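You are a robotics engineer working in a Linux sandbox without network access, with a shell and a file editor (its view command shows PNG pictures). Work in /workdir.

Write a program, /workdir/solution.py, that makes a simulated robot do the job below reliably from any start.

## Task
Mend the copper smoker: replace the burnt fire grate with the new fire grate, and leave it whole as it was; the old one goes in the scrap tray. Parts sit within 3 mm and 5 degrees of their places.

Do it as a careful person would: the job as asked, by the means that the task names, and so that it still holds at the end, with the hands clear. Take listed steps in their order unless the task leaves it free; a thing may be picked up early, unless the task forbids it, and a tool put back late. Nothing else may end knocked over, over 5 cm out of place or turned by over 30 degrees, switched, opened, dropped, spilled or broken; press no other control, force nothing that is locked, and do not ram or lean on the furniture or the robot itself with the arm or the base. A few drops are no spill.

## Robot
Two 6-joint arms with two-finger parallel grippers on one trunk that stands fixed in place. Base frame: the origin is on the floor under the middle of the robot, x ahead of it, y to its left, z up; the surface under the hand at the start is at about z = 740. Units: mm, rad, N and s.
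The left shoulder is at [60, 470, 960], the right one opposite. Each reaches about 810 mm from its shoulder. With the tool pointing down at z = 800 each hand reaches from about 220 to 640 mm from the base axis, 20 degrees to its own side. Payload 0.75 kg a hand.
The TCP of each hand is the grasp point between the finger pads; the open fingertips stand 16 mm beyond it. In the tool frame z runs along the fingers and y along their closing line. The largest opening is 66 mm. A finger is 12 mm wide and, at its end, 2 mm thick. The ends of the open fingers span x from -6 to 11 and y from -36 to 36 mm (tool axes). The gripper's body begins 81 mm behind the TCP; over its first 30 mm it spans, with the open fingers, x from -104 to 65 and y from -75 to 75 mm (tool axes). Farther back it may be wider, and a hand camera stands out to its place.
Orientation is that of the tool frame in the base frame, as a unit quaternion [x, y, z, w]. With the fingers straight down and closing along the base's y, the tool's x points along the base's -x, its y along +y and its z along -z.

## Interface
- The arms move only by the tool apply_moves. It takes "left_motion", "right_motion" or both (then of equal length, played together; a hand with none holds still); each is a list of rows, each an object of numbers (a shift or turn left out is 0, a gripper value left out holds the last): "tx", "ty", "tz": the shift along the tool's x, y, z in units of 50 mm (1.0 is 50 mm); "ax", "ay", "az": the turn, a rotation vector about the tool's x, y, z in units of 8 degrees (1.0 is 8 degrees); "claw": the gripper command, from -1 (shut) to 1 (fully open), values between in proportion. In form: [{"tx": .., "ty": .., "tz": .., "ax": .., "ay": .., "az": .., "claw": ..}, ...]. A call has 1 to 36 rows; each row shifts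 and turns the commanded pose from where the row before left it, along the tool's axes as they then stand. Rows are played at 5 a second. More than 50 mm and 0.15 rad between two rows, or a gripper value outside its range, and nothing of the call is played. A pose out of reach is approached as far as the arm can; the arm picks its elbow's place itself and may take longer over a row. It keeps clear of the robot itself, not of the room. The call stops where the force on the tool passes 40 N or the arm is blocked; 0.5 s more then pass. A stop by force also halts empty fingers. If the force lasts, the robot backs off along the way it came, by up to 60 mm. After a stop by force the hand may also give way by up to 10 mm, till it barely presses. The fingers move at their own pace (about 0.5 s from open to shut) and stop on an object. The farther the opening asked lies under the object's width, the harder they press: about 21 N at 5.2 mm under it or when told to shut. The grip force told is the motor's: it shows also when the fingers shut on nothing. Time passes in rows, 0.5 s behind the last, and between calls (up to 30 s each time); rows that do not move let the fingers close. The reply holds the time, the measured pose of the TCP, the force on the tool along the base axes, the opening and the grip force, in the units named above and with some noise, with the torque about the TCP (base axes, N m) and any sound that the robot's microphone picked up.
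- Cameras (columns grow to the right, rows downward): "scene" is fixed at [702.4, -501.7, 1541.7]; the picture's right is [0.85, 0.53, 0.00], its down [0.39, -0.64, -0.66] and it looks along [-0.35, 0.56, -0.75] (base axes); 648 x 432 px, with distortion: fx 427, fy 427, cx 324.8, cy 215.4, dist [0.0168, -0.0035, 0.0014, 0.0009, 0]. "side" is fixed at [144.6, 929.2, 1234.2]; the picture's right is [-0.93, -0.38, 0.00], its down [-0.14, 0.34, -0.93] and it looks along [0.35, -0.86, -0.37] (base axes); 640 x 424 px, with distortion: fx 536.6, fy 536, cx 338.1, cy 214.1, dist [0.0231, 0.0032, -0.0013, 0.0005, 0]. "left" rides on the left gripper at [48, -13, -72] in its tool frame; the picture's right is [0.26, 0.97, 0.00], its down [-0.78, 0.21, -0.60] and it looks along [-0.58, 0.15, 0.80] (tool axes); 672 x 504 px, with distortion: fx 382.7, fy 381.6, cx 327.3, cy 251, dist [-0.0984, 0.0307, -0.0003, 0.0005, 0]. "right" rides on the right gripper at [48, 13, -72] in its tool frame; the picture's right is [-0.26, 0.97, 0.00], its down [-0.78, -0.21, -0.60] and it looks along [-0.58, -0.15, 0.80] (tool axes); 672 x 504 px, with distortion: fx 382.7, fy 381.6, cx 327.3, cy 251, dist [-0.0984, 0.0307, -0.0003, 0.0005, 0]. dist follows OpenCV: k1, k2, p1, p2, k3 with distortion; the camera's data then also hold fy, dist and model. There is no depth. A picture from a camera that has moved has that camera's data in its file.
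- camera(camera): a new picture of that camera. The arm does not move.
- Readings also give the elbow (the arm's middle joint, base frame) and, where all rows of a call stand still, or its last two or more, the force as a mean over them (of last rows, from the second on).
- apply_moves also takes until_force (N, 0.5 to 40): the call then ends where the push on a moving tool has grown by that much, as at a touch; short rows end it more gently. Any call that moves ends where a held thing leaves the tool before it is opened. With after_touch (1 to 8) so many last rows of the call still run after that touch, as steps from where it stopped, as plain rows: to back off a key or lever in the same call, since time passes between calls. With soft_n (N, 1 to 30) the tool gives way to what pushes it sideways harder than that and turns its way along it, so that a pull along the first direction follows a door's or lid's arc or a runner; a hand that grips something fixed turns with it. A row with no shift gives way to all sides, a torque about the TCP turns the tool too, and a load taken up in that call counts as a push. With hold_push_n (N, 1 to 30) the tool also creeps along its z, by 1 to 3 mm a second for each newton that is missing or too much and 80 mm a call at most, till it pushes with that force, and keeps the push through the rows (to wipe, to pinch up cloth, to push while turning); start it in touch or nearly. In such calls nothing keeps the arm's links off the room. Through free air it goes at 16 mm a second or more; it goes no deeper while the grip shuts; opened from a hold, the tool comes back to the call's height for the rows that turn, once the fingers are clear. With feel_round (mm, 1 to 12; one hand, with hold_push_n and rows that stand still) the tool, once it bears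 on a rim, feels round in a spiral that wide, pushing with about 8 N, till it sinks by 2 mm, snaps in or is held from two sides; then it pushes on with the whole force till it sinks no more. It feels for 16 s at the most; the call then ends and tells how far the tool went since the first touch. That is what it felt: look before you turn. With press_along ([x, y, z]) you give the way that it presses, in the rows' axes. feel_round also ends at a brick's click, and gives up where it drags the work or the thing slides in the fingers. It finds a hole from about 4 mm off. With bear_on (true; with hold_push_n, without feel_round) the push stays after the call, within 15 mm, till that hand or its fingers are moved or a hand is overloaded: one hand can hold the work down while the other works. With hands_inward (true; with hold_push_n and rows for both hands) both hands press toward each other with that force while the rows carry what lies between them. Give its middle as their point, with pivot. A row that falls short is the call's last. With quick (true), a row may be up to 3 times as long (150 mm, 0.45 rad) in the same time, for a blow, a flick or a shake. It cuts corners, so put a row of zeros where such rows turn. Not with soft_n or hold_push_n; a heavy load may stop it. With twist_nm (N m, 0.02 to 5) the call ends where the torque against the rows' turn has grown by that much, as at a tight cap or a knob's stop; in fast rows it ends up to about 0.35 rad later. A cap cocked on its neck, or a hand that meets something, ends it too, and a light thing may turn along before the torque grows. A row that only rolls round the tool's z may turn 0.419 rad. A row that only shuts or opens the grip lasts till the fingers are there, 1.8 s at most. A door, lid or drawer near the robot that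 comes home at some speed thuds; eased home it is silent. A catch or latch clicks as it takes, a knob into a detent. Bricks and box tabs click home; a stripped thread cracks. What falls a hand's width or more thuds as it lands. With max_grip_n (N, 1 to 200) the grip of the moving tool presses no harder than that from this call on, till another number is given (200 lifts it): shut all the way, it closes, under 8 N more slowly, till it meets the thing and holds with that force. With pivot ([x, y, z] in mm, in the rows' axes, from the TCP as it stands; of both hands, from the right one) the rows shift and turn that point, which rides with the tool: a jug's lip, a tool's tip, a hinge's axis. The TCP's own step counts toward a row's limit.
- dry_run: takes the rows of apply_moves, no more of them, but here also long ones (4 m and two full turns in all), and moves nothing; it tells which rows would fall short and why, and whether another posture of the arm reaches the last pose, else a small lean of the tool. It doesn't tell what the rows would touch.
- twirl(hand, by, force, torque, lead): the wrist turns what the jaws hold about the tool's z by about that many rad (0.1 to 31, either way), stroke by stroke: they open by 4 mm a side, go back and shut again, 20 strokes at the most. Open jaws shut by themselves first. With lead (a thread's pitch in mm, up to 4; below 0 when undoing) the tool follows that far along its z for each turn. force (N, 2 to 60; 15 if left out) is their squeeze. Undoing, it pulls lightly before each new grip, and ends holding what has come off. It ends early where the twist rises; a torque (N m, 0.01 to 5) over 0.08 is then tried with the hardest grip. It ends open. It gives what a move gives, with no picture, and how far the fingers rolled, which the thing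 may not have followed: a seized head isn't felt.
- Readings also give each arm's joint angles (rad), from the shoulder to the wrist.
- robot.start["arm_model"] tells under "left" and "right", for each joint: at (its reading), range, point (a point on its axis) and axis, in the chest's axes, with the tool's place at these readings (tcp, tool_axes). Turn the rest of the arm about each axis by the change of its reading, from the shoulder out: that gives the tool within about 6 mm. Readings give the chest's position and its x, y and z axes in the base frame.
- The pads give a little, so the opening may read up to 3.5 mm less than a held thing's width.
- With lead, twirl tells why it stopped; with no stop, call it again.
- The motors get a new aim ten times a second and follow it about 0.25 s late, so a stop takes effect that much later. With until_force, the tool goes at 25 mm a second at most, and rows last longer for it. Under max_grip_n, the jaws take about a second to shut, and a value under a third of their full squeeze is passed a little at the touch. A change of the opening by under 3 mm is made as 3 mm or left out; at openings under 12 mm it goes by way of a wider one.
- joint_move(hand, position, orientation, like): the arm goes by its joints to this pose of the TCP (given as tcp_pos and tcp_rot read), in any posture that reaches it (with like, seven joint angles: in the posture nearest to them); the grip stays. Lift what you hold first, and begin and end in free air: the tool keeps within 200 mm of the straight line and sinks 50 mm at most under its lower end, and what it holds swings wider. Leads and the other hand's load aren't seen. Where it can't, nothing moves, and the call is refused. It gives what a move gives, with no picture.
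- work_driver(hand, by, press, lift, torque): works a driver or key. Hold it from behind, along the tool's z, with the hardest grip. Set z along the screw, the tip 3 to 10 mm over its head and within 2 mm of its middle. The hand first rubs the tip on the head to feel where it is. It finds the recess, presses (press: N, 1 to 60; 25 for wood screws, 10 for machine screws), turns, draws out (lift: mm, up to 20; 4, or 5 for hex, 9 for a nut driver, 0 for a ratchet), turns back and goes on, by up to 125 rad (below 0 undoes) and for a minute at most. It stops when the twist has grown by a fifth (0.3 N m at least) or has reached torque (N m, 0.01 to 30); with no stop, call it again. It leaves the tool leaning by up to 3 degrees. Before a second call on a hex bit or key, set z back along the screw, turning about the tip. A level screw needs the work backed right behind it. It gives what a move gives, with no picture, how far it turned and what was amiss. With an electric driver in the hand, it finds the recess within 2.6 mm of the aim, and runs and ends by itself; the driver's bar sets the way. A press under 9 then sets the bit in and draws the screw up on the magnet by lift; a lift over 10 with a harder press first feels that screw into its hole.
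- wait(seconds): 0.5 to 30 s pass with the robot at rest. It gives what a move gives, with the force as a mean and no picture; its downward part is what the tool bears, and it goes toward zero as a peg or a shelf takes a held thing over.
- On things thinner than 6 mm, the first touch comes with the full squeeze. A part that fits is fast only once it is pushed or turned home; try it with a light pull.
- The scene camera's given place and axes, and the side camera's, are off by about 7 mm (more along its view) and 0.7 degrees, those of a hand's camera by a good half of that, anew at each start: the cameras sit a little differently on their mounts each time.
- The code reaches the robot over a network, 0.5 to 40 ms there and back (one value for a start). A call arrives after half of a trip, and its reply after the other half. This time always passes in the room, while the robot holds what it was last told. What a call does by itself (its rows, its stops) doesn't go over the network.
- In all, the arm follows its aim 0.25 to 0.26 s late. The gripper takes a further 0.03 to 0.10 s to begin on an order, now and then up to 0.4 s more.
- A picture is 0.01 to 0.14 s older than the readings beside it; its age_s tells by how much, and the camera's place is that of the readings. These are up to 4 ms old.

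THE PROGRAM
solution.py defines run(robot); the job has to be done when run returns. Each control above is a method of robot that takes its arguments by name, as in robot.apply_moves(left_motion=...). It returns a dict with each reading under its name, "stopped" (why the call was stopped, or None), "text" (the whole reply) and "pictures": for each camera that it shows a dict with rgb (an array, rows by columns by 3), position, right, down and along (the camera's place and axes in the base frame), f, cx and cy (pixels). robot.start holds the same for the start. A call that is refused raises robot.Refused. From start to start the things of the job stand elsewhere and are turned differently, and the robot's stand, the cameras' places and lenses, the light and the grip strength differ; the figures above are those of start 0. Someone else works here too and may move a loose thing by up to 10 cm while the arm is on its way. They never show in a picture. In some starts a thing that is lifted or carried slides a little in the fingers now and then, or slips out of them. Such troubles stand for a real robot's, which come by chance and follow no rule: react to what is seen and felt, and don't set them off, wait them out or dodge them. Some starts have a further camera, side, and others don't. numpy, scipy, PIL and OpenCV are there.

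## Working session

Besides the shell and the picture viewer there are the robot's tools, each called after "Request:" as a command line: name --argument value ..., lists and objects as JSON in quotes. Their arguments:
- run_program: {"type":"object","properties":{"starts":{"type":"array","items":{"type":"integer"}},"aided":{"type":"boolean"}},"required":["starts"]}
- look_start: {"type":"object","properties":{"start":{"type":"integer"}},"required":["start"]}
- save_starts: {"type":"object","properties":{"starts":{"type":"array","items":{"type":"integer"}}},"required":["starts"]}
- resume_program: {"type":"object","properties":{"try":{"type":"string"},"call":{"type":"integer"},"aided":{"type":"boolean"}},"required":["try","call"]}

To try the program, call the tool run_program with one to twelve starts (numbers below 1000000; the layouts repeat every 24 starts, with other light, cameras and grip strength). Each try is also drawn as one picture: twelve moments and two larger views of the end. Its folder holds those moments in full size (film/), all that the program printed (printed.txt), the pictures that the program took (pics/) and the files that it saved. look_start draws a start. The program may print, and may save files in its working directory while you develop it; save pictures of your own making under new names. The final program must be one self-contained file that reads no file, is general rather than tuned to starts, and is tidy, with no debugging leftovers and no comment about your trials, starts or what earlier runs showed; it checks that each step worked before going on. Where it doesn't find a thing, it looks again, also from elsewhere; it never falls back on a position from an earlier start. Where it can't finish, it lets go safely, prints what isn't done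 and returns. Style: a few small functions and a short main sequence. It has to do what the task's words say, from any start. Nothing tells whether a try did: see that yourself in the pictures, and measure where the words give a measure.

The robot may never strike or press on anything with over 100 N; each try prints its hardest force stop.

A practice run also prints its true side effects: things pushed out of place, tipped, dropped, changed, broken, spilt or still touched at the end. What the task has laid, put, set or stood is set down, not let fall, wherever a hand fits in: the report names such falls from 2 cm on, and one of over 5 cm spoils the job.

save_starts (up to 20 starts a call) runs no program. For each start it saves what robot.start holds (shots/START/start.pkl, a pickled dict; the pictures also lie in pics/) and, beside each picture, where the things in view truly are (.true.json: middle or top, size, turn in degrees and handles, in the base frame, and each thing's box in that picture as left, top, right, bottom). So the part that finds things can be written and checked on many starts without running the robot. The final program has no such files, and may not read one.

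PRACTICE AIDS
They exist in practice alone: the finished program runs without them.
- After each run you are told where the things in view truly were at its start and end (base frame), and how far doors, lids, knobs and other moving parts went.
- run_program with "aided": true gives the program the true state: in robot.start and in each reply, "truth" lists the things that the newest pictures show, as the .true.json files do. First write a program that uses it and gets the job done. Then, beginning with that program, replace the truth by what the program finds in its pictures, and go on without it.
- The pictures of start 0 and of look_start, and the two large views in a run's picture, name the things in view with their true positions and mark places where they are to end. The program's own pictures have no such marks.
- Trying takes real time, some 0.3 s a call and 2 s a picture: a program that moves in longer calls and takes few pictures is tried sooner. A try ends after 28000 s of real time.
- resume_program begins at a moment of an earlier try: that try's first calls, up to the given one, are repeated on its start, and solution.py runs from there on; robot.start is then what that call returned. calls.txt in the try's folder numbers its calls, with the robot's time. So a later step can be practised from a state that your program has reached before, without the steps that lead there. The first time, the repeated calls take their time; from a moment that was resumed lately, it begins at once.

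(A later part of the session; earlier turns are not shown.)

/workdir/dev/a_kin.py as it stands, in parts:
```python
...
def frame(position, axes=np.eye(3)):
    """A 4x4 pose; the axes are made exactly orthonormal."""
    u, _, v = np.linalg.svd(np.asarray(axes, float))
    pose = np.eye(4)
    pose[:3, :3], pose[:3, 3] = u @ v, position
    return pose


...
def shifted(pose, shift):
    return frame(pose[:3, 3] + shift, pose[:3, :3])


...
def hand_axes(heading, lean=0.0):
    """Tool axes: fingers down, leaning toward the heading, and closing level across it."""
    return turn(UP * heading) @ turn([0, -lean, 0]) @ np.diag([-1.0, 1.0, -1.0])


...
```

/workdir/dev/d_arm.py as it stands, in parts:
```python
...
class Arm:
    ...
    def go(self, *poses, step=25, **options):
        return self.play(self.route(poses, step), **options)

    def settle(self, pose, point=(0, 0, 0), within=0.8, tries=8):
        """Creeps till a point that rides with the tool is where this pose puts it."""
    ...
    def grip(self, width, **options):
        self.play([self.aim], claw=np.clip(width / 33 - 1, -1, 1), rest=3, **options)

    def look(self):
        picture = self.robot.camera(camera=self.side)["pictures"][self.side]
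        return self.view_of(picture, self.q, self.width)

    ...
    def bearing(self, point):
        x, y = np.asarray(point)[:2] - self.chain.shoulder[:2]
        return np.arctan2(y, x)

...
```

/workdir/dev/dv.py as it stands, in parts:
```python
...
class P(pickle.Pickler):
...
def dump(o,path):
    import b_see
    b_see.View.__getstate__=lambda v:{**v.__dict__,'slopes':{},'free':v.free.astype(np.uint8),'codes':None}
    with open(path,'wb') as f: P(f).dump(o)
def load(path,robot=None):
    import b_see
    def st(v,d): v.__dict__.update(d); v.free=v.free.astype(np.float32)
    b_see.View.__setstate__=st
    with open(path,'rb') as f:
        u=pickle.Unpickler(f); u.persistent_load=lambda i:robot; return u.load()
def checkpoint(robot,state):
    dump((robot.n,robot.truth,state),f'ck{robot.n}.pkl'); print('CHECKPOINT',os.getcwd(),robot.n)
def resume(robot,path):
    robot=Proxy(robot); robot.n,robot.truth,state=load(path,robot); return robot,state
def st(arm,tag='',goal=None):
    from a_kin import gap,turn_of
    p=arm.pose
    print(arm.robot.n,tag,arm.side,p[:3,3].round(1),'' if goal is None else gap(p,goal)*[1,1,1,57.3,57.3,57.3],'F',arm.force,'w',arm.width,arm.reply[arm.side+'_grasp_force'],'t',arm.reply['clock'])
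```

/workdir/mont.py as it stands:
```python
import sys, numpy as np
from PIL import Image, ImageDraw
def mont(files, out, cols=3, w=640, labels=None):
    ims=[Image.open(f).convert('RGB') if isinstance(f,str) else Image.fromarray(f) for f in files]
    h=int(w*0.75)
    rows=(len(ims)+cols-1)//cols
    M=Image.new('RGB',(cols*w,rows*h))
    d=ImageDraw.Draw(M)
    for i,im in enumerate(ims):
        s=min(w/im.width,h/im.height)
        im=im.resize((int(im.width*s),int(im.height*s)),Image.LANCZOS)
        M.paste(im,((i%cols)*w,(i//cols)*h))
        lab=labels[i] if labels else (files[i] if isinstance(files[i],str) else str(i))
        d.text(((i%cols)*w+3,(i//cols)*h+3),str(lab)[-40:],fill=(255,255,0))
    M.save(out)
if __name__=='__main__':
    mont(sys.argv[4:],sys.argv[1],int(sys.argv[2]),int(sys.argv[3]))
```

```bash
cd /workdir/dev; cat c_cal.py d_arm.py dv.py
```

```text
from b_see import *


# ---------------------------------------------------------------- calibration


class Build:
    """How an arm truly is: joint offsets, sag under its weight and the camera's seat."""
    SPREAD = np.r_[np.radians([1, 1.5, 1.5, 3, 3, 3]), [0.3] * 3, np.radians([0.3] * 3), np.radians([1, 1]), 2]

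    def __init__(self, chain, mount):
        self.chain, self.seat, self.error = chain, mount, np.zeros(len(self.SPREAD))

    def offsets(self, q, error):
        jacobian = self.chain.forward(q)[1]
        levers = jacobian[2, 1:3] / 500
        return error[:6] + np.r_[0, error[12:14] * levers, 0, 0, 0]

    def tool(self, q, error=None):
        error = self.error if error is None else error
        return shifted(self.chain.forward(q + self.offsets(q, error))[0], UP * error[14])

    def mount(self, error=None):
        return nudged(np.eye(4), (self.error if error is None else error)[6:12]) @ self.seat

    def camera(self, q, error=None):
        return self.tool(q, error) @ self.mount(error)

    def camera_slopes(self, q):
        here = self.camera(q)
        return np.transpose([gap(self.camera(q, self.error + d), here) / d.sum()
                             for d in np.diag(self.SPREAD * 1e-3)])


def features(view):
    grey = cv2.cvtColor(view.rgb, cv2.COLOR_RGB2GRAY)
    keys, codes = cv2.SIFT_create(1200, contrastThreshold=0.012, edgeThreshold=12).detectAndCompute(grey, np.uint8(view.free))
    return view.flat(np.array([k.pt for k in keys]) - 0.25), np.sqrt(codes / codes.sum(1, keepdims=True))


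def matches(a, b):
    """Index pairs of the features that two views share."""
    likeness = a.codes @ b.codes.T
    best = likeness.argmax(1)
    second, first = np.sqrt(np.maximum(2 - 2 * np.partition(likeness, -2, axis=1)[:, -2:], 0)).T
    i = np.flatnonzero((first < 0.75 * second) & (likeness.argmax(0)[best] == np.arange(len(best))))
    if len(i) < 12:
        return []
    keep = cv2.findEssentialMat(a.spots[i, :2], b.spots[best[i], :2], np.eye(3), cv2.USAC_FAST, 0.999, 0.002)[1]
    return [] if keep is None or keep.sum() < 12 else [(k, best[k]) for k in i[keep[:, 0] > 0]]


def landmarks(views):
    """Points seen in several views: their places, and for each sighting the view, point and direction."""
    from scipy.sparse import coo_matrix
    from scipy.sparse.csgraph import connected_components
    first = np.cumsum([0] + [len(v.spots) for v in views])
    links = np.array([(first[i] + m, first[j] + n) for i in range(len(views)) for j in range(i)
                      for m, n in matches(views[i], views[j])])
    label = connected_components(coo_matrix((np.ones(len(links)), links.T), (first[-1],) * 2), directed=False)[1]
    seen_by = np.repeat(np.arange(len(views)), np.diff(first))
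    spots = np.vstack([v.spots for v in views])
    poses = np.array([v.pose for v in views])
    rays = unit(np.einsum("nij,nj->ni", poses[seen_by, :3, :3], spots))
    places, sightings = [], []
    for track in np.flatnonzero(np.bincount(label) >= 3):
        k = np.flatnonzero(label == track)
        eyes = poses[seen_by[k], :3, 3]
        across = np.eye(3) - rays[k, :, None] * rays[k, None, :]
        if len(set(seen_by[k])) < len(k) or np.linalg.eigvalsh(across.mean(0))[0] < 0.003:
            continue
        place = np.linalg.solve(across.sum(0), np.einsum("nij,nj->i", across, eyes))
        if place[2] > TABLE - 80 and (unit(place - eyes) * rays[k]).sum(1).min() > np.cos(0.12):
            sightings += [(seen_by[n], len(places), *spots[n, :2]) for n in k]
            places.append(place)
    sightings = np.array(sightings)
    return np.array(places), sightings[:, 0].astype(int), sightings[:, 1].astype(int), sightings[:, 2:]


def on_table(places):
    """Which landmarks lie in the widest level plane near the table's height."""
    near = np.abs(places[:, 2] - TABLE) < 20
    area = near / (np.linalg.norm(places[:, None] - places, axis=2) < 40).sum(1)
    a, b, c = places[np.random.default_rng(0).choice(len(places), (3, 3000), p=area / area.sum())]
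    normals = unit(np.cross(b - a, c - a))
    inside = np.abs(normals @ places.T - (normals * a).sum(1)[:, None]) < 1.5
    return inside[np.argmax(inside @ area * (np.abs(normals[:, 2]) > 0.9995))] & near


def calibrate(views, builds, verbose=False):
    """Bundle adjustment of the arms' errors on the landmarks; returns the landmarks and the typical miss."""
    places, by, of, seen = landmarks(views)
    n, size = len(views), len(Build.SPREAD)
    play = np.zeros((n, 6))
    spread = np.r_[np.tile(Build.SPREAD, len(builds)), np.tile([0.4] * 3 + [0.001] * 3, n)]
    level = np.zeros(len(places), bool)
    for sweep in range(24):
        if sweep in (0, 3, 8):
            chain = np.zeros((6 * n, len(spread)))
            chain[:, size * len(builds):] = np.eye(6 * n)
            for i, view in enumerate(views):
                k = builds.index(view.build) * size
                chain[6 * i:6 * i + 6, k:k + size] = view.build.camera_slopes(view.q)
        if sweep in (10, 15, 20):
            level = on_table(places)
        poses = np.array([nudged(v.build.camera(v.q), p) for v, p in zip(views, play)])
        reach, axes = places[of] - poses[by, :3, 3], poses[by, :3, :3]
        local = np.einsum("ni,nij->nj", reach, axes)
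        miss = (local[:, :2] / local[:, 2:] - seen) * 380
        weight = 1 / np.sqrt(1 + (miss ** 2).sum(1) / max(0.4, 12 * 0.65 ** sweep) ** 2) / 0.4
        slope = np.concatenate([np.tile(np.eye(2), (len(of), 1, 1)), -local[:, :2, None] / local[:, 2:, None]], 2)
        d_place = slope @ axes.transpose(0, 2, 1) * (380 * weight / local[:, 2])[:, None, None]
        d_pose = np.zeros((len(of), 2, n, 6))
        d_pose[np.arange(len(of)), :, by] = np.concatenate([-d_place, np.cross(d_place, reach[:, None])], 2)
        d_pose, error = d_pose.reshape(len(of), 2, -1), miss * weight[:, None]
        own, mixed, pull = np.tile(np.eye(3) * 1e-5, (len(places), 1, 1)), np.zeros((len(places), 3, 6 * n)), np.zeros_like(places)
        np.add.at(own, of, d_place.transpose(0, 2, 1) @ d_place)
        np.add.at(mixed, of, d_place.transpose(0, 2, 1) @ d_pose)
        np.add.at(pull, of, np.einsum("nij,ni->nj", d_place, error))
        own[level, 2, 2] += 2
        pull[level, 2] += 2 * (places[level, 2] - TABLE)
        follow, drift = np.linalg.solve(own, mixed), np.linalg.solve(own, pull[..., None])[..., 0]
        d_pose, mixed = d_pose.reshape(-1, 6 * n), mixed.reshape(-1, 6 * n)
        stiffness = d_pose.T @ d_pose - mixed.T @ follow.reshape(-1, 6 * n)
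        force = d_pose.T @ error.ravel() - mixed.T @ drift.ravel()
        state = np.r_[np.concatenate([b.error for b in builds]), play.ravel()]
        step = -np.linalg.solve(chain.T @ stiffness @ chain + np.diag(spread ** -2.0), chain.T @ force + state / spread ** 2)
        for k, build in enumerate(builds):
            build.error = build.error + step[k * size:(k + 1) * size]
        play += step[size * len(builds):].reshape(n, 6)
        places -= drift + follow @ (chain @ step)
    for view, p in zip(views, play):
        view.pose = nudged(view.build.camera(view.q), p)
    if verbose:
        print('pts', len(places), 'level', level.sum(), 'miss', np.median(np.linalg.norm(miss, axis=1)), 'play', play[:, :3].std(0), np.degrees(play[:, 3:].std(0)), np.bincount(by))
        calibrate.play=play
    return places, np.median(np.linalg.norm(miss, axis=1))
from c_cal import *


# ---------------------------------------------------------------- arms

class Trouble(Exception):
    """A step that did not work."""


def between(a, b, share):
    return nudged(a, gap(b, a) * share)


class Arm:
    """One arm, moved in true coordinates. It tracks the pose last commanded, `aim`."""
    LAG = np.radians([[-0.22, -1.9, -0.6, -0.15, -0.35, -0.25], [0.22, -0.15, 0.15, 0.15, 0.35, 0.25]])

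    def __init__(self, robot, side):
        self.robot, self.side, self.sign = robot, side, 1 if side == "left" else -1
        start = robot.start
        self.chain = Chain(start["arm_model"][side], frame(start["chest position"], np.transpose(start["chest axes"])))
        self.note(start)
        self.aim, self.lag = self.q, self.LAG.copy()
        self.mount = np.linalg.inv(self.reading) @ camera_pose(start["pictures"][side])
        self.build = Build(self.chain, self.mount)

    def note(self, reply):
        self.reply = reply
        q = np.array(reply[self.side + "_joint angles"])[JOINTS]
        self.reading = frame(reply[self.side + "_tcp_pos"], self.chain.forward(q)[0][:3, :3])
        exact = self.chain.inverse(self.reading, q)
        self.q = q if exact is None else exact
        self.width = reply[self.side + "_gripper_width"]
        self.force = np.array(reply.get(self.side + "_mean force") or reply[self.side + "_ft_force"])

    @property
    def pose(self):
        return self.build.tool(self.q)

    def joints_for(self, pose, near=None):
        """The readings at which the tool truly has this pose; None if it is out of reach."""
        q = self.q if near is None else near
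        true = self.chain.inverse(shifted(pose, -UP * self.build.error[14]), q)
        if true is None:
            return None
        q = true - self.build.offsets(true, self.build.error)
        inside = (q > self.chain.range[:, 0] + 0.06).all() and (q < self.chain.range[:, 1] - 0.06).all()
        return q if inside and q[2] > STRETCHED and q[4] > 0.15 else None

    def play(self, aims, claw=None, rest=1, **options):
        """Sends joint aims as rows. Returns False if the call stopped early."""
        aims = list(aims) + [aims[-1]] * rest
        for first in range(0, len(aims), 36):
            poses = [self.chain.forward(q)[0] for q in [self.aim] + aims[first:first + 36]]
            steps = [np.linalg.inv(a) @ b for a, b in zip(poses, poses[1:])]
            rows = [dict(zip(("tx", "ty", "tz", "ax", "ay", "az"),
                             np.r_[s[:3, 3] / 50, np.degrees(turn_of(s[:3, :3])) / 8].round(6).tolist())) for s in steps]
            if claw is not None:
                rows[0]["claw"] = float(claw)
            self.note(self.robot.apply_moves(**{self.side + "_motion": rows}, **options))
            if self.reply["stopped"]:
                self.aim = self.nearest(poses)
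                return False
            self.aim = aims[first:first + 36][-1]
        return True

    def nearest(self, poses):
        """The aim after a stop: the place on the rows' line that the tool had got to."""
        line = [between(a, b, s) for a, b in zip(poses, poses[1:]) for s in np.linspace(0, 1, 11)]
        q = self.chain.inverse(min(line, key=lambda p: np.linalg.norm(p[:3, 3] - self.reading[:3, 3])), self.q)
        return self.q if q is None else q

    def route(self, poses, step):
        """Joint aims along straight lines through the poses, led by what friction holds back."""
        aims, q, lag, here = [], self.q, self.aim - self.q, self.pose
        for pose in poses:
            way = gap(pose, here)
            count = int(max(np.linalg.norm(way[:3]) / step, np.linalg.norm(way[3:]) / 0.08) * 1.3) + 1
            even = np.arange(1, count + 1) / count
            for share in even - 0.3 * np.sin(2 * np.pi * even) / (2 * np.pi):
                ahead = self.joints_for(between(here, pose, share), q)
                if ahead is None:
                    raise Trouble(f"the {self.side} arm cannot reach {pose[:3, 3].round()}")
                lag = np.clip(lag + 5 * (ahead - q), *self.lag)
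                aims.append(ahead + lag)
                q = ahead
            here = pose
        return aims

    def go(self, *poses, step=25, **options):
        return self.play(self.route(poses, step), **options)

    def settle(self, pose, point=(0, 0, 0), within=0.8, tries=8):
        """Creeps till a point that rides with the tool is where this pose puts it."""
        goal = self.joints_for(pose)
        for _ in range(tries):
            miss = carry(pose, point) - carry(self.pose, point)
            if np.linalg.norm(miss * [1, 1, 0.5]) < within:
                break
            short, lag = goal - self.q, self.aim - self.q
            edge = np.where(short > 0, np.maximum(self.lag[1] - 0.002, lag), np.minimum(self.lag[0] + 0.002, lag))
            self.play([np.where(np.abs(short) > 0.001, goal + edge, self.aim)])
            print('   settle',miss.round(1),np.degrees(short).round(2),np.degrees(lag).round(2))
        return np.linalg.norm((carry(pose, point) - carry(self.pose, point))[:2])

    def grip(self, width, **options):
        self.play([self.aim], claw=np.clip(width / 33 - 1, -1, 1), rest=3, **options)

    def look(self):
        picture = self.robot.camera(camera=self.side)["pictures"][self.side]
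        return self.view_of(picture, self.q, self.width)

    def view_of(self, picture, near, width):
        q = self.chain.inverse(camera_pose(picture) @ np.linalg.inv(self.mount), near)
        q = near if q is None else q
        view = View(picture, self.build.camera(q))
        view.build, view.q, view.tool = self.build, q, self.build.tool(q)
        finger_shadow(view, view.tool, width)
        return view

    def bearing(self, point):
        x, y = np.asarray(point)[:2] - self.chain.shoulder[:2]
        return np.arctan2(y, x)

    def around(self, reach, bearing, height, heading=0, lean=0, roll=0):
        """A pose given from the shoulder, in mm and degrees; bearing and heading count toward the other arm."""
        bearing, heading, lean, roll = np.radians([-self.sign * bearing, -self.sign * (bearing + heading), lean, self.sign * roll])
        place = self.chain.shoulder[:2] + reach * np.array([np.cos(bearing), np.sin(bearing)])
        return frame([*place, height], hand_axes(heading, lean) @ turn([roll, 0, 0]))

    def retire(self):
        self.go(self.around(300, 12, 1090))


STRETCHED = 0.42
SURVEY = [(330, 20, 1070, -10, -18, 0), (370, 30, 1050, 45, -14, 14), (320, 50, 1080, -30, -22, -10), (420, 55, 1045, -50, -6, 12),
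          (400, 60, 1040, 5, -14, -14), (470, 45, 1060, 30, 0, 0), (440, 35, 1050, -25, -8, 0), (300, 40, 1045, 15, -4, 10),
          (390, 22, 1090, 75, -8, -12), (310, 45, 1130, -5, -20, 0)]


def survey(arms):
    """Looks over the table with both hands and learns from the pictures how the arms truly are."""
    views = []
    for arm, other in (arms, arms[::-1]):
        other.go(shifted(other.pose, UP * max(0, 1050 - other.pose[2, 3])), other.around(300, 12, 1090))
        shots = []
        for place in SURVEY:
            arm.go(arm.around(*place), step=30, rest=2)
            shots.append((arm.robot.camera(camera=arm.side)["pictures"][arm.side], arm.q, arm.reading))
        mounts = np.array([np.linalg.inv(reading) @ camera_pose(picture) for picture, _, reading in shots]).mean(0)
        arm.mount = frame(mounts[:3, 3], mounts[:3, :3])
        arm.build.seat, share = camera_seat([picture for picture, _, _ in shots], arm.mount)
        print('seat',share,gap(arm.build.seat,arm.mount).round(3))
        views += [arm.view_of(picture, q, arm.width) for picture, q, _ in shots]
    for view in views:
        view.spots, view.codes = features(view)
    places, miss = calibrate(views, [arm.build for arm in arms], True)
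    return views, places
"""dev harness: counting/logging robot proxy, checkpoints"""
import pickle, os, time, sys
import numpy as np
np.set_printoptions(suppress=True,linewidth=200,precision=2)
class Proxy:
    def __init__(s,robot,n=0):
        s.r=robot; s.n=n; s.start=robot.start; s.Refused=robot.Refused; s.truth={}; s.upd(robot.start); s.last=None
    def upd(s,r):
        for t in r.get('truth') or []:
            if 'centre' in t: s.truth[t['name']]=t
    def __getattr__(s,name):
        f=getattr(s.r,name)
        def g(**k):
            r=f(**k)
            if name!='dry_run': s.n+=1
            s.upd(r); s.last=r
            extra={a:b for a,b in r.items() if not a.startswith(('left','right','chest','text','clock','pictures','truth','stopped','taken'))}
            if r.get('stopped') or extra or 'short' in r['text']: print('  !!',s.n,r.get('stopped'),extra,[l for l in r['text'].split('\n') if 'short' in l])
            return r
        return g
class P(pickle.Pickler):
    def persistent_id(s,o): return 'robot' if isinstance(o,Proxy) else None
def dump(o,path):
    import b_see
    b_see.View.__getstate__=lambda v:{**v.__dict__,'slopes':{},'free':v.free.astype(np.uint8),'codes':None}
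    with open(path,'wb') as f: P(f).dump(o)
def load(path,robot=None):
    import b_see
    def st(v,d): v.__dict__.update(d); v.free=v.free.astype(np.float32)
    b_see.View.__setstate__=st
    with open(path,'rb') as f:
        u=pickle.Unpickler(f); u.persistent_load=lambda i:robot; return u.load()
def checkpoint(robot,state):
    dump((robot.n,robot.truth,state),f'ck{robot.n}.pkl'); print('CHECKPOINT',os.getcwd(),robot.n)
def resume(robot,path):
    robot=Proxy(robot); robot.n,robot.truth,state=load(path,robot); return robot,state
def st(arm,tag='',goal=None):
    from a_kin import gap,turn_of
    p=arm.pose
    print(arm.robot.n,tag,arm.side,p[:3,3].round(1),'' if goal is None else gap(p,goal)*[1,1,1,57.3,57.3,57.3],'F',arm.force,'w',arm.width,arm.reply[arm.side+'_grasp_force'],'t',arm.reply['clock'])
```

Request:
run_program --starts '[4]' --aided true

```text
start 4: the program ran to its end; ended at 125 s after 74 calls; force stops 0; side effects: cs funnel is still touched; picture: runs/006_start4/film.png
truly, at the start (base frame, mm): copper smoker middle [406.0, 158.0, 807.0], turned 0.0 degrees; new fire grate middle [424.0, -2.0, 810.0], turned 3.0 degrees; fuel cartridge middle [373.0, 158.0, 829.0], turned 0.0 degrees; spark screen middle [373.0, 158.0, 898.0], turned 0.0 degrees; smoker funnel top middle [373.0, 158.0, 905.0], turned 0.0 degrees; scrap tray top [434.0, -273.0, 744.0], turned -98.0 degrees; scrap tray middle [434.0, -273.0, 757.0], turned -98.0 degrees
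truly, at the end (base frame, mm): copper smoker middle [400.0, 160.0, 807.0], turned 2.0 degrees; new fire grate middle [424.0, -2.0, 810.0], turned 3.0 degrees; steel fire liner middle [367.0, 159.0, 820.0], turned 2.0 degrees; fuel cartridge middle [367.0, 159.0, 829.0], turned 2.0 degrees; smoker funnel top middle [368.0, 157.0, 940.0], turned 1.0 degrees; scrap tray top [434.0, -273.0, 744.0], turned -98.0 degrees; scrap tray middle [434.0, -273.0, 757.0], turned -98.0 degrees
0.6
dq [-0.82  0.05 -0.07  2.36 -2.1   0.29] cam [-0.15  0.15 -0.09] [0.12 0.02 0.  ] sag [-0.02  0.11] z 1.3
CHECKPOINT /workdir/runs/006_start4 43
44  left [ 373.7  154.5 1046.8] [-2.12 -0.64  6.81 -0.47 -0.65 -0.04] F [-7.5  9.5 -5.8] w 66.0 0.0 t 100.3
46  left [375.  153.7 997.6] [-0.79 -1.52  7.63 -0.59 -0.77 -0.06] F [ 1.2 -0.9  3.9] w 66.0 0.0 t 102.7
   settle [ 0.8  1.5 -7.6] [-0.27  0.75  0.35  0.13 -0.13 -0.22] [-0.49  0.6   0.5   0.28 -0.48 -0.47]
49  left [376.7 154.5 963.8] [ 0.85 -0.7   6.82 -0.52 -0.86  0.08] F [ 2.2 -0.3  4.2] w 66.0 0.0 t 106.2
   settle [-0.8  0.7 -6.8] [-0.09  0.73  0.23  0.25  0.02 -0.22] [-0.1   0.58  0.38  0.1  -0.33  0.03]
   settle [0.3 1.1 2.5] [-0.09 -0.37  0.09 -0.09  0.05 -0.22] [-0.2   0.2   0.46  0.   -0.3  -0.36]
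   settle [-0.3  0.7 -1. ] [-0.05  0.02  0.15  0.02 -0.01  0.34] [-0.25 -1.76  0.62 -0.02 -0.36 -0.02]
52  left [376.3 155.  957.8] [ 0.46 -0.21  0.84 -0.03 -0.21 -0.02] F [ 8.  -9.3  1.1] w 66.0 0.0 t 108.9
56  left [377.1 157.4 958.3]  F [ 8.09 -7.45  0.66] w 23.8 32.9 t 115.3
CHECKPOINT /workdir/runs/006_start4 57
58  left [376.6 157.7 958.2]  F [ 5.41 -4.12 -5.25] w 23.8 32.6 t 116.4
{'copper smoker': ([404.0, 159.0, 808.0], 0), 'smoker funnel top': ([370.0, 158.0, 905.0], 0)}
  !! 60 None {'heard': 'pop'} []
60  left [374.6 158.6 961.1]  F [ 0.02  0.66 -7.54] w 23.8 32.6 t 117.6
{'copper smoker': ([400.0, 160.0, 808.0], 0), 'smoker funnel top': ([368.0, 159.0, 908.0], 0)}
62  left [375.1 157.8 966.4]  F [ 0.42  0.31 -7.03] w 23.8 33.6 t 118.8
{'copper smoker': ([400.0, 160.0, 807.0], 0), 'smoker funnel top': ([368.0, 158.0, 913.0], 0)}
64  left [374.8 158.1 971.7]  F [ 0.93 -0.65 -6.94] w 23.8 32.7 t 119.9
{'copper smoker': ([400.0, 160.0, 807.0], 0), 'smoker funnel top': ([368.0, 158.0, 919.0], 0)}
66  left [375.  158.2 977.1]  F [ 0.49 -0.18 -6.59] w 23.8 33.1 t 121.1
{'copper smoker': ([400.0, 160.0, 807.0], 0), 'smoker funnel top': ([368.0, 158.0, 924.0], 0)}
68  left [374.9 157.9 981.2]  F [ 1.29 -0.33 -7.18] w 23.8 33.3 t 122.2
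{'copper smoker': ([400.0, 160.0, 807.0], 0), 'smoker funnel top': ([368.0, 158.0, 928.0], 0)}
70  left [374.9 157.4 986.5]  F [ 0.92 -0.3  -6.69] w 23.8 33.2 t 123.4
{'copper smoker': ([400.0, 160.0, 807.0], 0), 'smoker funnel top': ([368.0, 158.0, 933.0], 0)}
72  left [375.2 157.3 992.6]  F [ 0.47 -0.41 -6.73] w 23.8 33.0 t 124.5
{'copper smoker': ([400.0, 160.0, 807.0], 0), 'smoker funnel top': ([368.0, 157.0, 940.0], 0)}
CHECKPOINT /workdir/runs/006_start4 74
```

```bash
cd /workdir/runs/006_start4; head -30 printed.txt; ls pics; cat calls.txt | tail -35
```

```text
seat 0.9980149696092149 [-4.42  5.49  5.09  0.   -0.   -0.01]
seat 1.0 [ 1.94 -0.27  2.45  0.    0.   -0.  ]
pts 443 level 98 miss 0.18702822321557228 play [0.16 0.11 0.21] [0.02 0.02 0.02] [ 72  69  96 115 118  96 121  60  95 120  17  81  28  87  68 102  95  89  87  82]
dq [-1.09 -0.02 -0.05  3.07 -2.08 -0.22] cam [-0.19  0.22 -0.09] [-0.08 -0.05  0.  ] sag [ 0.01 -0.02] z -0.6
dq [-0.82  0.05 -0.07  2.36 -2.1   0.29] cam [-0.15  0.15 -0.09] [0.12 0.02 0.  ] sag [-0.02  0.11] z 1.3
CHECKPOINT /workdir/runs/006_start4 43
44  left [ 373.7  154.5 1046.8] [-2.12 -0.64  6.81 -0.47 -0.65 -0.04] F [-7.5  9.5 -5.8] w 66.0 0.0 t 100.3
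46  left [375.  153.7 997.6] [-0.79 -1.52  7.63 -0.59 -0.77 -0.06] F [ 1.2 -0.9  3.9] w 66.0 0.0 t 102.7
   settle [ 0.8  1.5 -7.6] [-0.27  0.75  0.35  0.13 -0.13 -0.22] [-0.49  0.6   0.5   0.28 -0.48 -0.47]
49  left [376.7 154.5 963.8] [ 0.85 -0.7   6.82 -0.52 -0.86  0.08] F [ 2.2 -0.3  4.2] w 66.0 0.0 t 106.2
   settle [-0.8  0.7 -6.8] [-0.09  0.73  0.23  0.25  0.02 -0.22] [-0.1   0.58  0.38  0.1  -0.33  0.03]
   settle [0.3 1.1 2.5] [-0.09 -0.37  0.09 -0.09  0.05 -0.22] [-0.2   0.2   0.46  0.   -0.3  -0.36]
   settle [-0.3  0.7 -1. ] [-0.05  0.02  0.15  0.02 -0.01  0.34] [-0.25 -1.76  0.62 -0.02 -0.36 -0.02]
52  left [376.3 155.  957.8] [ 0.46 -0.21  0.84 -0.03 -0.21 -0.02] F [ 8.  -9.3  1.1] w 66.0 0.0 t 108.9
56  left [377.1 157.4 958.3]  F [ 8.09 -7.45  0.66] w 23.8 32.9 t 115.3
CHECKPOINT /workdir/runs/006_start4 57
58  left [376.6 157.7 958.2]  F [ 5.41 -4.12 -5.25] w 23.8 32.6 t 116.4
{'copper smoker': ([404.0, 159.0, 808.0], 0), 'smoker funnel top': ([370.0, 158.0, 905.0], 0)}
  !! 60 None {'heard': 'pop'} []
60  left [374.6 158.6 961.1]  F [ 0.02  0.66 -7.54] w 23.8 32.6 t 117.6
{'copper smoker': ([400.0, 160.0, 808.0], 0), 'smoker funnel top': ([368.0, 159.0, 908.0], 0)}
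62  left [375.1 157.8 966.4]  F [ 0.42  0.31 -7.03] w 23.8 33.6 t 118.8
{'copper smoker': ([400.0, 160.0, 807.0], 0), 'smoker funnel top': ([368.0, 158.0, 913.0], 0)}
64  left [374.8 158.1 971.7]  F [ 0.93 -0.65 -6.94] w 23.8 32.7 t 119.9
{'copper smoker': ([400.0, 160.0, 807.0], 0), 'smoker funnel top': ([368.0, 158.0, 919.0], 0)}
66  left [375.  158.2 977.1]  F [ 0.49 -0.18 -6.59] w 23.8 33.1 t 121.1
{'copper smoker': ([400.0, 160.0, 807.0], 0), 'smoker funnel top': ([368.0, 158.0, 924.0], 0)}
68  left [374.9 157.9 981.2]  F [ 1.29 -0.33 -7.18] w 23.8 33.3 t 122.2
{'copper smoker': ([400.0, 160.0, 807.0], 0), 'smoker funnel top': ([368.0, 158.0, 928.0], 0)}
70  left [374.9 157.4 986.5]  F [ 0.92 -0.3  -6.69] w 23.8 33.2 t 123.4
000_left.json
000_left.png
000_right.json
000_right.png
000_scene.json
000_scene.png
000_side.json
000_side.png
004_left.json
004_left.png
007_left.json
007_left.png
009_left.json
009_left.png
012_left.json
012_left.png
014_left.json
014_left.png
017_left.json
017_left.png
019_left.json
019_left.png
022_left.json
022_left.png
024_left.json
024_left.png
027_left.json
027_left.png
031_right.json
031_right.png
033_right.json
033_right.png
036_right.json
036_right.png
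038_right.json
038_right.png
041_right.json
041_right.png
043_right.json
043_right.png
046_right.json
046_right.png
048_right.json
048_right.png
051_right.json
051_right.png
053_right.json
053_right.png
057_left.json
057_left.png
061_left.json
061_left.png
067_left.json
067_left.png
069_right.json
069_right.png
072_right.json
072_right.png
074_right.json
074_right.png
076_right.json
076_right.png
078_right.json
078_right.png
080_right.json
080_right.png
082_right.json
082_right.png
085_right.json
085_right.png
087_right.json
087_right.png
089_right.json
089_right.png
090_left.json
090_left.png
40 79.6 s camera
41 84.2 s apply_moves
42 84.2 s camera
43 96.7 s apply_moves
44 100.3 s apply_moves
45 100.3 s camera
46 102.7 s apply_moves
47 103.6 s apply_moves
48 103.6 s camera
49 106.2 s apply_moves
50 107.1 s apply_moves
51 108.0 s apply_moves
52 108.9 s apply_moves
53 108.9 s camera
54 113.3 s apply_moves
55 113.3 s camera
56 115.3 s apply_moves
57 115.3 s camera
58 116.4 s apply_moves
59 116.5 s camera
60 117.6 s apply_moves
61 117.6 s camera
62 118.8 s apply_moves
63 118.8 s camera
64 119.9 s apply_moves
65 119.9 s camera
66 121.1 s apply_moves
67 121.1 s camera
68 122.2 s apply_moves
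69 122.3 s camera
70 123.4 s apply_moves
71 123.4 s camera
72 124.5 s apply_moves
73 124.6 s camera
74 124.6 s camera
```

View /workdir/runs/006_start4/film.png

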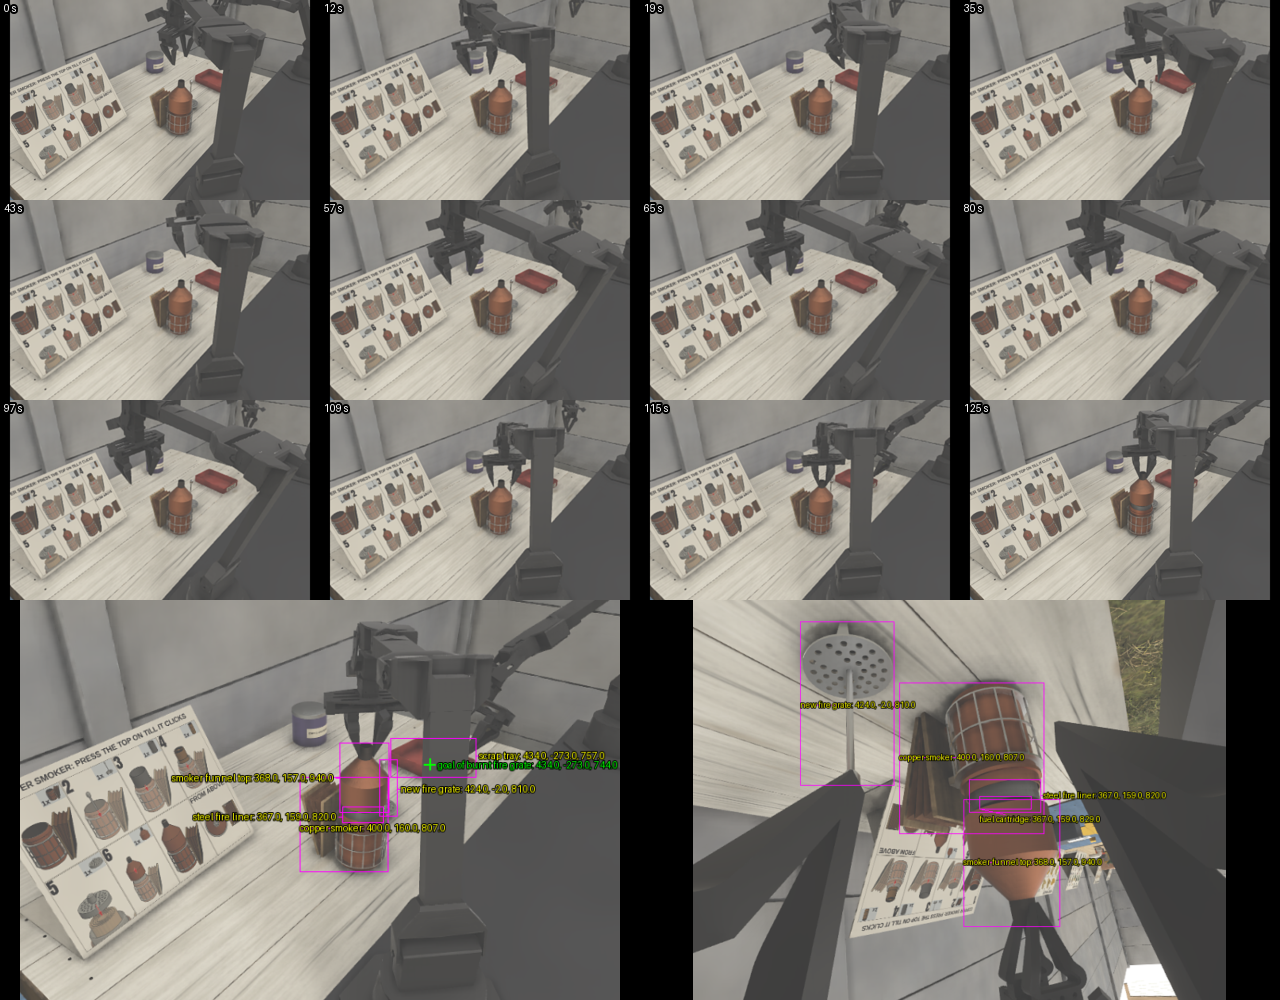

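```bash
cd /workdir/runs/006_start4/pics; python3 /workdir/mont.py /workdir/v/m1.png 3 600 057_left.png 061_left.png 067_left.png 072_right.png 089_right.png 090_left.png
```

```text
(no output)
```

View /workdir/v/m1.png

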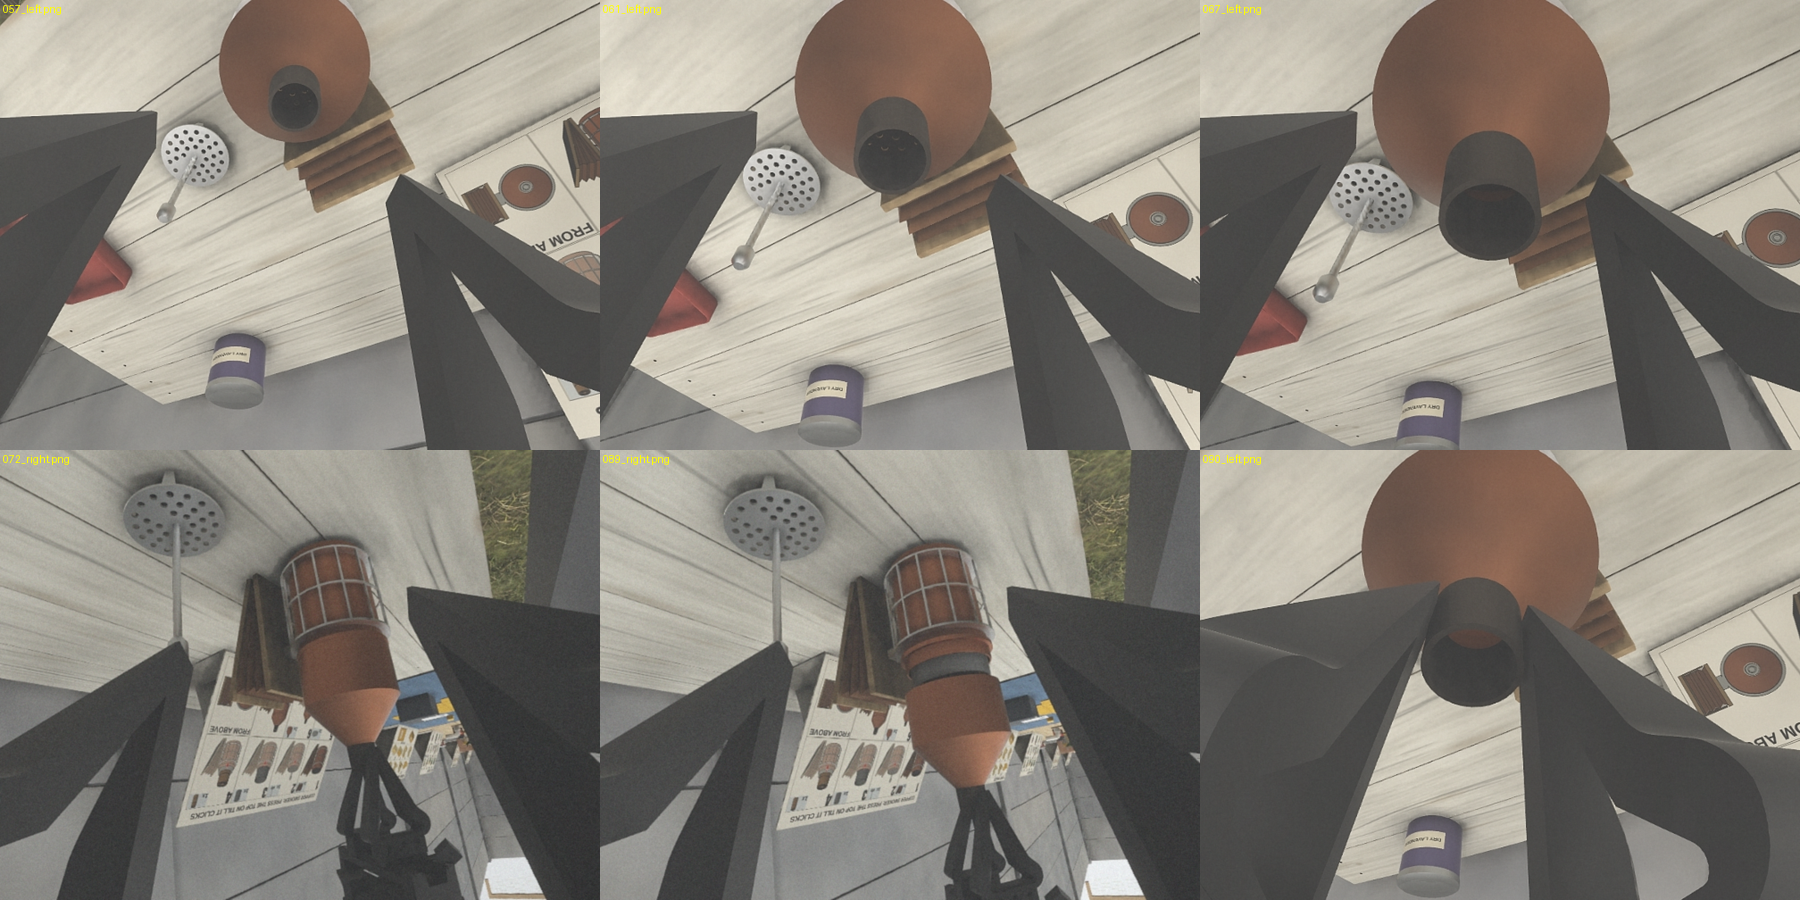

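```bash
cd /workdir; python3 - <<'E'
import json
t=json.load(open([f for f in __import__('glob').glob('shots/4/**/*scene*.true.json',recursive=True)][0]))
for x in (t if isinstance(t,list) else t.get('things',t)): print(x)
E
cat dev/t_cal.py | head -50; cat runs/006_start4/pics/089_right.json | head -40
```

```text
{'name': 'copper smoker', 'centre': [406.0, 158.0, 807.0], 'size': [169.0, 102.0, 135.0], 'yaw': 0.0, 'tilt': 0, 'foot_top_z': [740.0, 875.0], 'box': [301, 189, 395, 291]}
{'name': 'new fire grate', 'centre': [424.0, -2.0, 810.0], 'size': [78.0, 78.0, 140.0], 'yaw': 3.0, 'tilt': 0, 'foot_top_z': [740.0, 880.0], 'box': [388, 172, 407, 234]}
{'name': 'fuel cartridge', 'centre': [373.0, 158.0, 829.0], 'size': [56.0, 56.0, 130.0], 'yaw': 0.0, 'tilt': 0, 'foot_top_z': [764.0, 894.0]}
{'name': 'spark screen', 'centre': [373.0, 158.0, 898.0], 'size': [64.0, 62.0, 28.0], 'yaw': 0.0, 'tilt': 0, 'foot_top_z': [884.0, 912.0]}
{'name': 'smoker funnel top', 'centre': [373.0, 158.0, 905.0], 'size': [91.0, 91.0, 114.0], 'yaw': 0.0, 'tilt': 0, 'foot_top_z': [848.0, 962.0], 'box': [342, 171, 395, 245]}
{'name': 'scrap tray', 'top': [434.0, -273.0, 744.0], 'size': [120.0, 180.0], 'yaw': -98.0}
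{'name': 'scrap tray', 'centre': [434.0, -273.0, 757.0], 'size': [130.0, 190.0, 35.0], 'yaw': -98.0, 'tilt': 0, 'foot_top_z': [740.0, 775.0], 'box': [400, 149, 459, 200]}
import sys,time,pickle
from c_cal import *
np.set_printoptions(suppress=True,linewidth=200,precision=2)
def setup(start):
    chest=frame(start['chest position'],np.transpose(start['chest axes']))
    B={}
    for h in('left','right'):
        ch=Chain(start['arm_model'][h],chest)
        tool=frame(start[h+'_tcp_pos'],Rotation.from_quat(start[h+'_tcp_rot']).as_matrix())
        B[h]=Build(ch,np.linalg.inv(tool)@camera_pose(start['pictures'][h])); B[h].nominal=B[h].seat
    return B
def mkview(l,B):
    h=l['cam']; b=B[h]
    tool=camera_pose(l['pic'])@np.linalg.inv(b.nominal)
    q=b.chain.inverse(tool,np.array(l['r'][h+'_joint angles'])[JOINTS])
    v=View(l['pic'],b.camera(q)); v.build=b; v.q=q
    finger_shadow(v,b.tool(q),l['r'][h+'_gripper_width'])
    return v
def show(b):
    e=b.error; return f"dq {np.degrees(e[:6])} cam {e[6:9]} {np.degrees(e[9:12])} sag {np.degrees(e[12:14])} z {e[14]:.1f}"
if __name__=='__main__':
  for run in sys.argv[1:]:
    D=pickle.load(open(run+'/log.pkl','rb'))
    B=setup(D['start'])
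    V={}
    for h in B:
        L=[l for l in D['log'] if l['cam']==h and l['r'].get(h+'_mean force') is not None]
        t=time.time(); B[h].seat,sh=camera_seat([l['pic'] for l in L[:9]],B[h].nominal); print(h,gap(B[h].seat,B[h].nominal)*[1,1,1,57,57,57],sh,time.time()-t)
        V[h]=[mkview(l,B) for l in L]
        for v in V[h]: v.spots,v.codes=features(v)
    ref=None
    for sel in (slice(0,30,2),slice(0,10),slice(10,20),slice(20,30)):
        for b in B.values(): b.error*=0
        vs=V['left'][sel]+V['right'][sel]
        for v in vs: v.pose=v.build.camera(v.q)
        t=time.time(); pl,_=calibrate(vs,list(B.values()),True); print('time',time.time()-t, np.histogram(pl[:,2],np.arange(720,765,2.5))[0])
        for h in B: print(h,show(B[h]))
        T={h:[B[h].tool(B[h].chain.inverse(frame(p,hand_axes(-.7*s,ln)),B[h].chain.at)) for p in ([400,130*s,1000],[400,130*s,870],[350,300*s,780]) for ln in (0,.4)] for h,s in(('left',1),('right',-1))}
        if ref is None: ref=T
        else:
            for h in B:
                g=np.array([gap(a,b) for a,b in zip(T[h],ref[h])]); g[:,3:]*=57.3
                print('   diff',h,g.mean(0),g.std(0))
{"position": [255.9, -147.1, 966.3], "right": [-0.8534, 0.5092, 0.112], "down": [0.275, 0.2571, 0.9265], "along": [0.4429, 0.8214, -0.3594], "f": 382.7, "cx": 327.3, "cy": 251.0, "fy": 381.6, "dist": [-0.0984, 0.0307, -0.0003, 0.0005, 0], "model": "radial", "age_s": 0.023}
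```

```bash
cd /workdir; grep -l leaflet shots/4/pics/*.true.json; python3 - <<'E'
import json,glob
for f in glob.glob('shots/4/**/*.true.json',recursive=True):
    for x in json.load(open(f)):
        if 'leaf' in x['name'] or 'tin' in x['name']: print(f,x)
E
python3 - <<'E'
import re
s=open('/workdir/dev/d_arm.py').read()
s=s.replace('''            self.aim = aims[first:first + 36][-1]
        return True
''','''            self.aim = aims[first:first + 36][-1]
        LOG.append((self.side, q0, aims[0], aims[max(-len(aims), -3 - rest)], self.aim, self.q, self.force, self.width))
        return True
''').replace('''        aims = list(aims) + [aims[-1]] * rest
''','''        aims = list(aims) + [aims[-1]] * rest
        q0 = self.q
''').replace("class Trouble","LOG = []\nclass Trouble")
open('/workdir/dev/d_arm.py','w').write(s)
E
cat > solution.py <<'E'
import sys; sys.path.insert(0,'/workdir/dev')
from d_arm import *
from dv import *
def tr(robot): print({k:(v['centre'],v['size'],v['tilt']) for k,v in robot.truth.items() if 'tray' not in k and 'leaf' not in k})
def run(robot):
    robot,arms=resume(robot,'/workdir/runs/006_start4/ck74.pkl'); L,R=arms
    V=[]
    L.go(shifted(L.pose,UP*25),step=5); V.append(R.look())
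    L.go(shifted(L.pose,UP*45),step=10); V.append(R.look()); V.append(L.look()); st(L)
    p=[290,330]
    def at(c,z,dx=4,hd=None,lean=0): return frame([*c,z],hand_axes(L.bearing(c) if hd is None else hd,lean))@frame([-dx,0,0])
    L.go(at(p,1060)); V.append(R.look())
    L.go(at(p,875)); st(L); V.append(L.look())
    L.go(at(p,862),step=5); st(L)
    L.go(at(p,835),step=3,until_force=5); st(L)
    L.grip(66); st(L); L.go(shifted(L.pose,UP*40),step=10); V.append(L.look()); L.go(at(p,1040)); tr(robot)
    c=np.array([367,159.])
    R.go(frame([c[0]-70,c[1]-200,900],hand_axes(1.2,.6))); V.append(R.look())
    R.go(frame([c[0]-40,c[1]-130,940],hand_axes(1.2,.3))); V.append(R.look())
    R.go(frame([c[0]-70,c[1]-230,1000],hand_axes(1.2,.5)))
    for z,dx,ln in ((1000,4,-.2),(950,4,0),(950,50,0),(940,80,0.2)):
        L.go(at(c,z,dx,lean=ln),rest=2); V.append(L.look())
    L.go(at(c,950)); L.settle(at(c,950))
    tr(robot)
    checkpoint(robot,arms)
    L.go(at(c,916),step=5); L.settle(at(c,916)); st(L); V.append(L.look())
    R.go(frame([c[0]-70,c[1]-200,900],hand_axes(1.2,.6))); V.append(R.look())
    checkpoint(robot,arms)
    dump(V,'V.pkl'); dump(LOG,'LOG.pkl')
E
```

```text
Traceback (most recent call last):
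  File "<stdin>", line 4, in <module>
TypeError: string indices must be integers, not 'str'
```

Request:
resume_program --try "006_start4" --call 74 --aided true

```text
start 4: the program ran to its end; ended at 172 s after 41 calls; force stops 0; side effects: none; picture: runs/007_start4/film.png
truly, at the start (base frame, mm): copper smoker middle [406.0, 158.0, 807.0], turned 0.0 degrees; new fire grate middle [424.0, -2.0, 810.0], turned 3.0 degrees; fuel cartridge middle [373.0, 158.0, 829.0], turned 0.0 degrees; spark screen middle [373.0, 158.0, 898.0], turned 0.0 degrees; smoker funnel top middle [373.0, 158.0, 905.0], turned 0.0 degrees; scrap tray top [434.0, -273.0, 744.0], turned -98.0 degrees; scrap tray middle [434.0, -273.0, 757.0], turned -98.0 degrees
truly, at the end (base frame, mm): copper smoker middle [400.0, 160.0, 807.0], turned 2.0 degrees; new fire grate middle [424.0, -2.0, 810.0], turned 3.0 degrees; steel fire liner middle [367.0, 159.0, 820.0], turned 2.0 degrees; fuel cartridge middle [367.0, 159.0, 829.0], turned 2.0 degrees; spark screen middle [367.0, 159.0, 898.0], turned 2.0 degrees; smoker funnel top middle [289.0, 326.0, 797.0], turned 15.0 degrees; burnt fire grate middle [367.0, 159.0, 814.0], turned 2.0 degrees; scrap tray top [434.0, -273.0, 744.0], turned -98.0 degrees; scrap tray middle [434.0, -273.0, 757.0], turned -98.0 degrees; smoker leaflet middle [676.0, 450.0, 873.0], turned -86.0 degrees
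79  left [ 373.7  157.5 1066.9]  F [-5.8  7.4 -7.6] w 23.8 33.4 t 128.7
82  left [295.1 324.5 879.9]  F [-0.1 -1.4  4.7] w 23.8 32.9 t 134.3
84  left [295.7 325.3 867.2]  F [-0.8 -1.3  3. ] w 23.8 32.8 t 136.1
  !! 85 stopped in row 12 (left hand): the force on the tool changed by as much as was asked; the commanded pose now lies on the row's line, as far along as the tool got {} []
85  left [294.8 325.6 850.5]  F [-3.2  2.3 -2.6] w 23.8 32.4 t 138.9
86  left [294.  325.7 850.7]  F [-3.7   1.57 -1.76] w 65.5 0.1 t 140.5
{'copper smoker': ([400.0, 160.0, 807.0], [169.0, 102.0, 135.0], 0), 'new fire grate': ([424.0, -2.0, 810.0], [78.0, 78.0, 140.0], 0), 'fuel cartridge': ([367.0, 159.0, 829.0], [56.0, 56.0, 130.0], 0), 'spark screen': ([367.0, 159.0, 898.0], [64.0, 62.0, 28.0], 0), 'smoker funnel top': ([289.0, 326.0, 797.0], [91.0, 91.0, 114.0], 0), 'steel fire liner': ([367.0, 159.0, 820.0], [76.0, 76.0, 112.0], 0)}
   settle [-1.9  1.3 -3.8] [-0.   -0.22  1.09  0.13 -0.82 -0.31] [-0.22 -2.12  1.24 -0.02 -0.47 -0.06]
   settle [ 0.9 -1.4 -0.2] [-0.01  0.09 -0.1   0.13 -0.34 -0.32] [-0.23 -2.03  1.13  0.17 -0.81 -0.46]
   settle [-2.4  2.  -4.7] [ 0.03  0.13  0.73  0.02 -0.12  0.24] [-0.19 -0.13  0.24  0.19 -0.92 -0.22]
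   settle [-2.8  2.9 -3.8] [-0.02  0.1   0.59  0.02  0.34  0.2 ] [-0.24 -0.03  0.83  0.19 -0.58  0.33]
   settle [ 1.4 -0.6  0.4] [ 0.05  0.09 -0.22 -0.27 -0.1  -0.26] [-0.17  0.05  0.61 -0.1   0.13  0.08]
   settle [-0.7  0.2 -1.5] [ 0.04  0.01  0.27  0.02 -0.17 -0.04] [-0.18  0.07 -0.22 -0.08 -0.41 -0.18]
   settle [-1.1  0.9 -1.4] [ 0.01  0.05  0.2   0.02  0.15 -0.07] [-0.21  0.1   0.23 -0.08 -0.26 -0.2 ]
{'copper smoker': ([400.0, 160.0, 807.0], [169.0, 102.0, 135.0], 0), 'new fire grate': ([424.0, -2.0, 810.0], [78.0, 78.0, 140.0], 0), 'fuel cartridge': ([367.0, 159.0, 829.0], [56.0, 56.0, 130.0], 0), 'spark screen': ([367.0, 159.0, 898.0], [64.0, 62.0, 28.0], 0), 'smoker funnel top': ([289.0, 326.0, 797.0], [91.0, 91.0, 114.0], 0), 'steel fire liner': ([367.0, 159.0, 820.0], [76.0, 76.0, 112.0], 0), 'burnt fire grate': ([367.0, 159.0, 814.0], [78.0, 78.0, 140.0], 0)}
CHECKPOINT /workdir/runs/007_start4 110
   settle [-1.1  2.  -6.5] [-0.08  0.35  0.78  0.02 -0.62 -0.27] [-0.16  0.2   0.93  0.05 -0.97 -0.11]
112  left [369.8 155.9 915.5]  F [ 0.9 -0.9  3. ] w 65.5 0.1 t 169.9
CHECKPOINT /workdir/runs/007_start4 115
```

```bash
cd /workdir/runs/007_start4/pics; ls *.png; python3 /workdir/mont.py /workdir/v/m1.png 4 480 $(ls *.png | grep -v '^000' | head -16)
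```

```text
091_left.png
093_right.png
096_right.png
097_left.png
099_right.png
101_left.png
107_left.png
111_right.png
113_right.png
117_left.png
119_left.png
121_left.png
123_left.png
135_left.png
138_right.png
```

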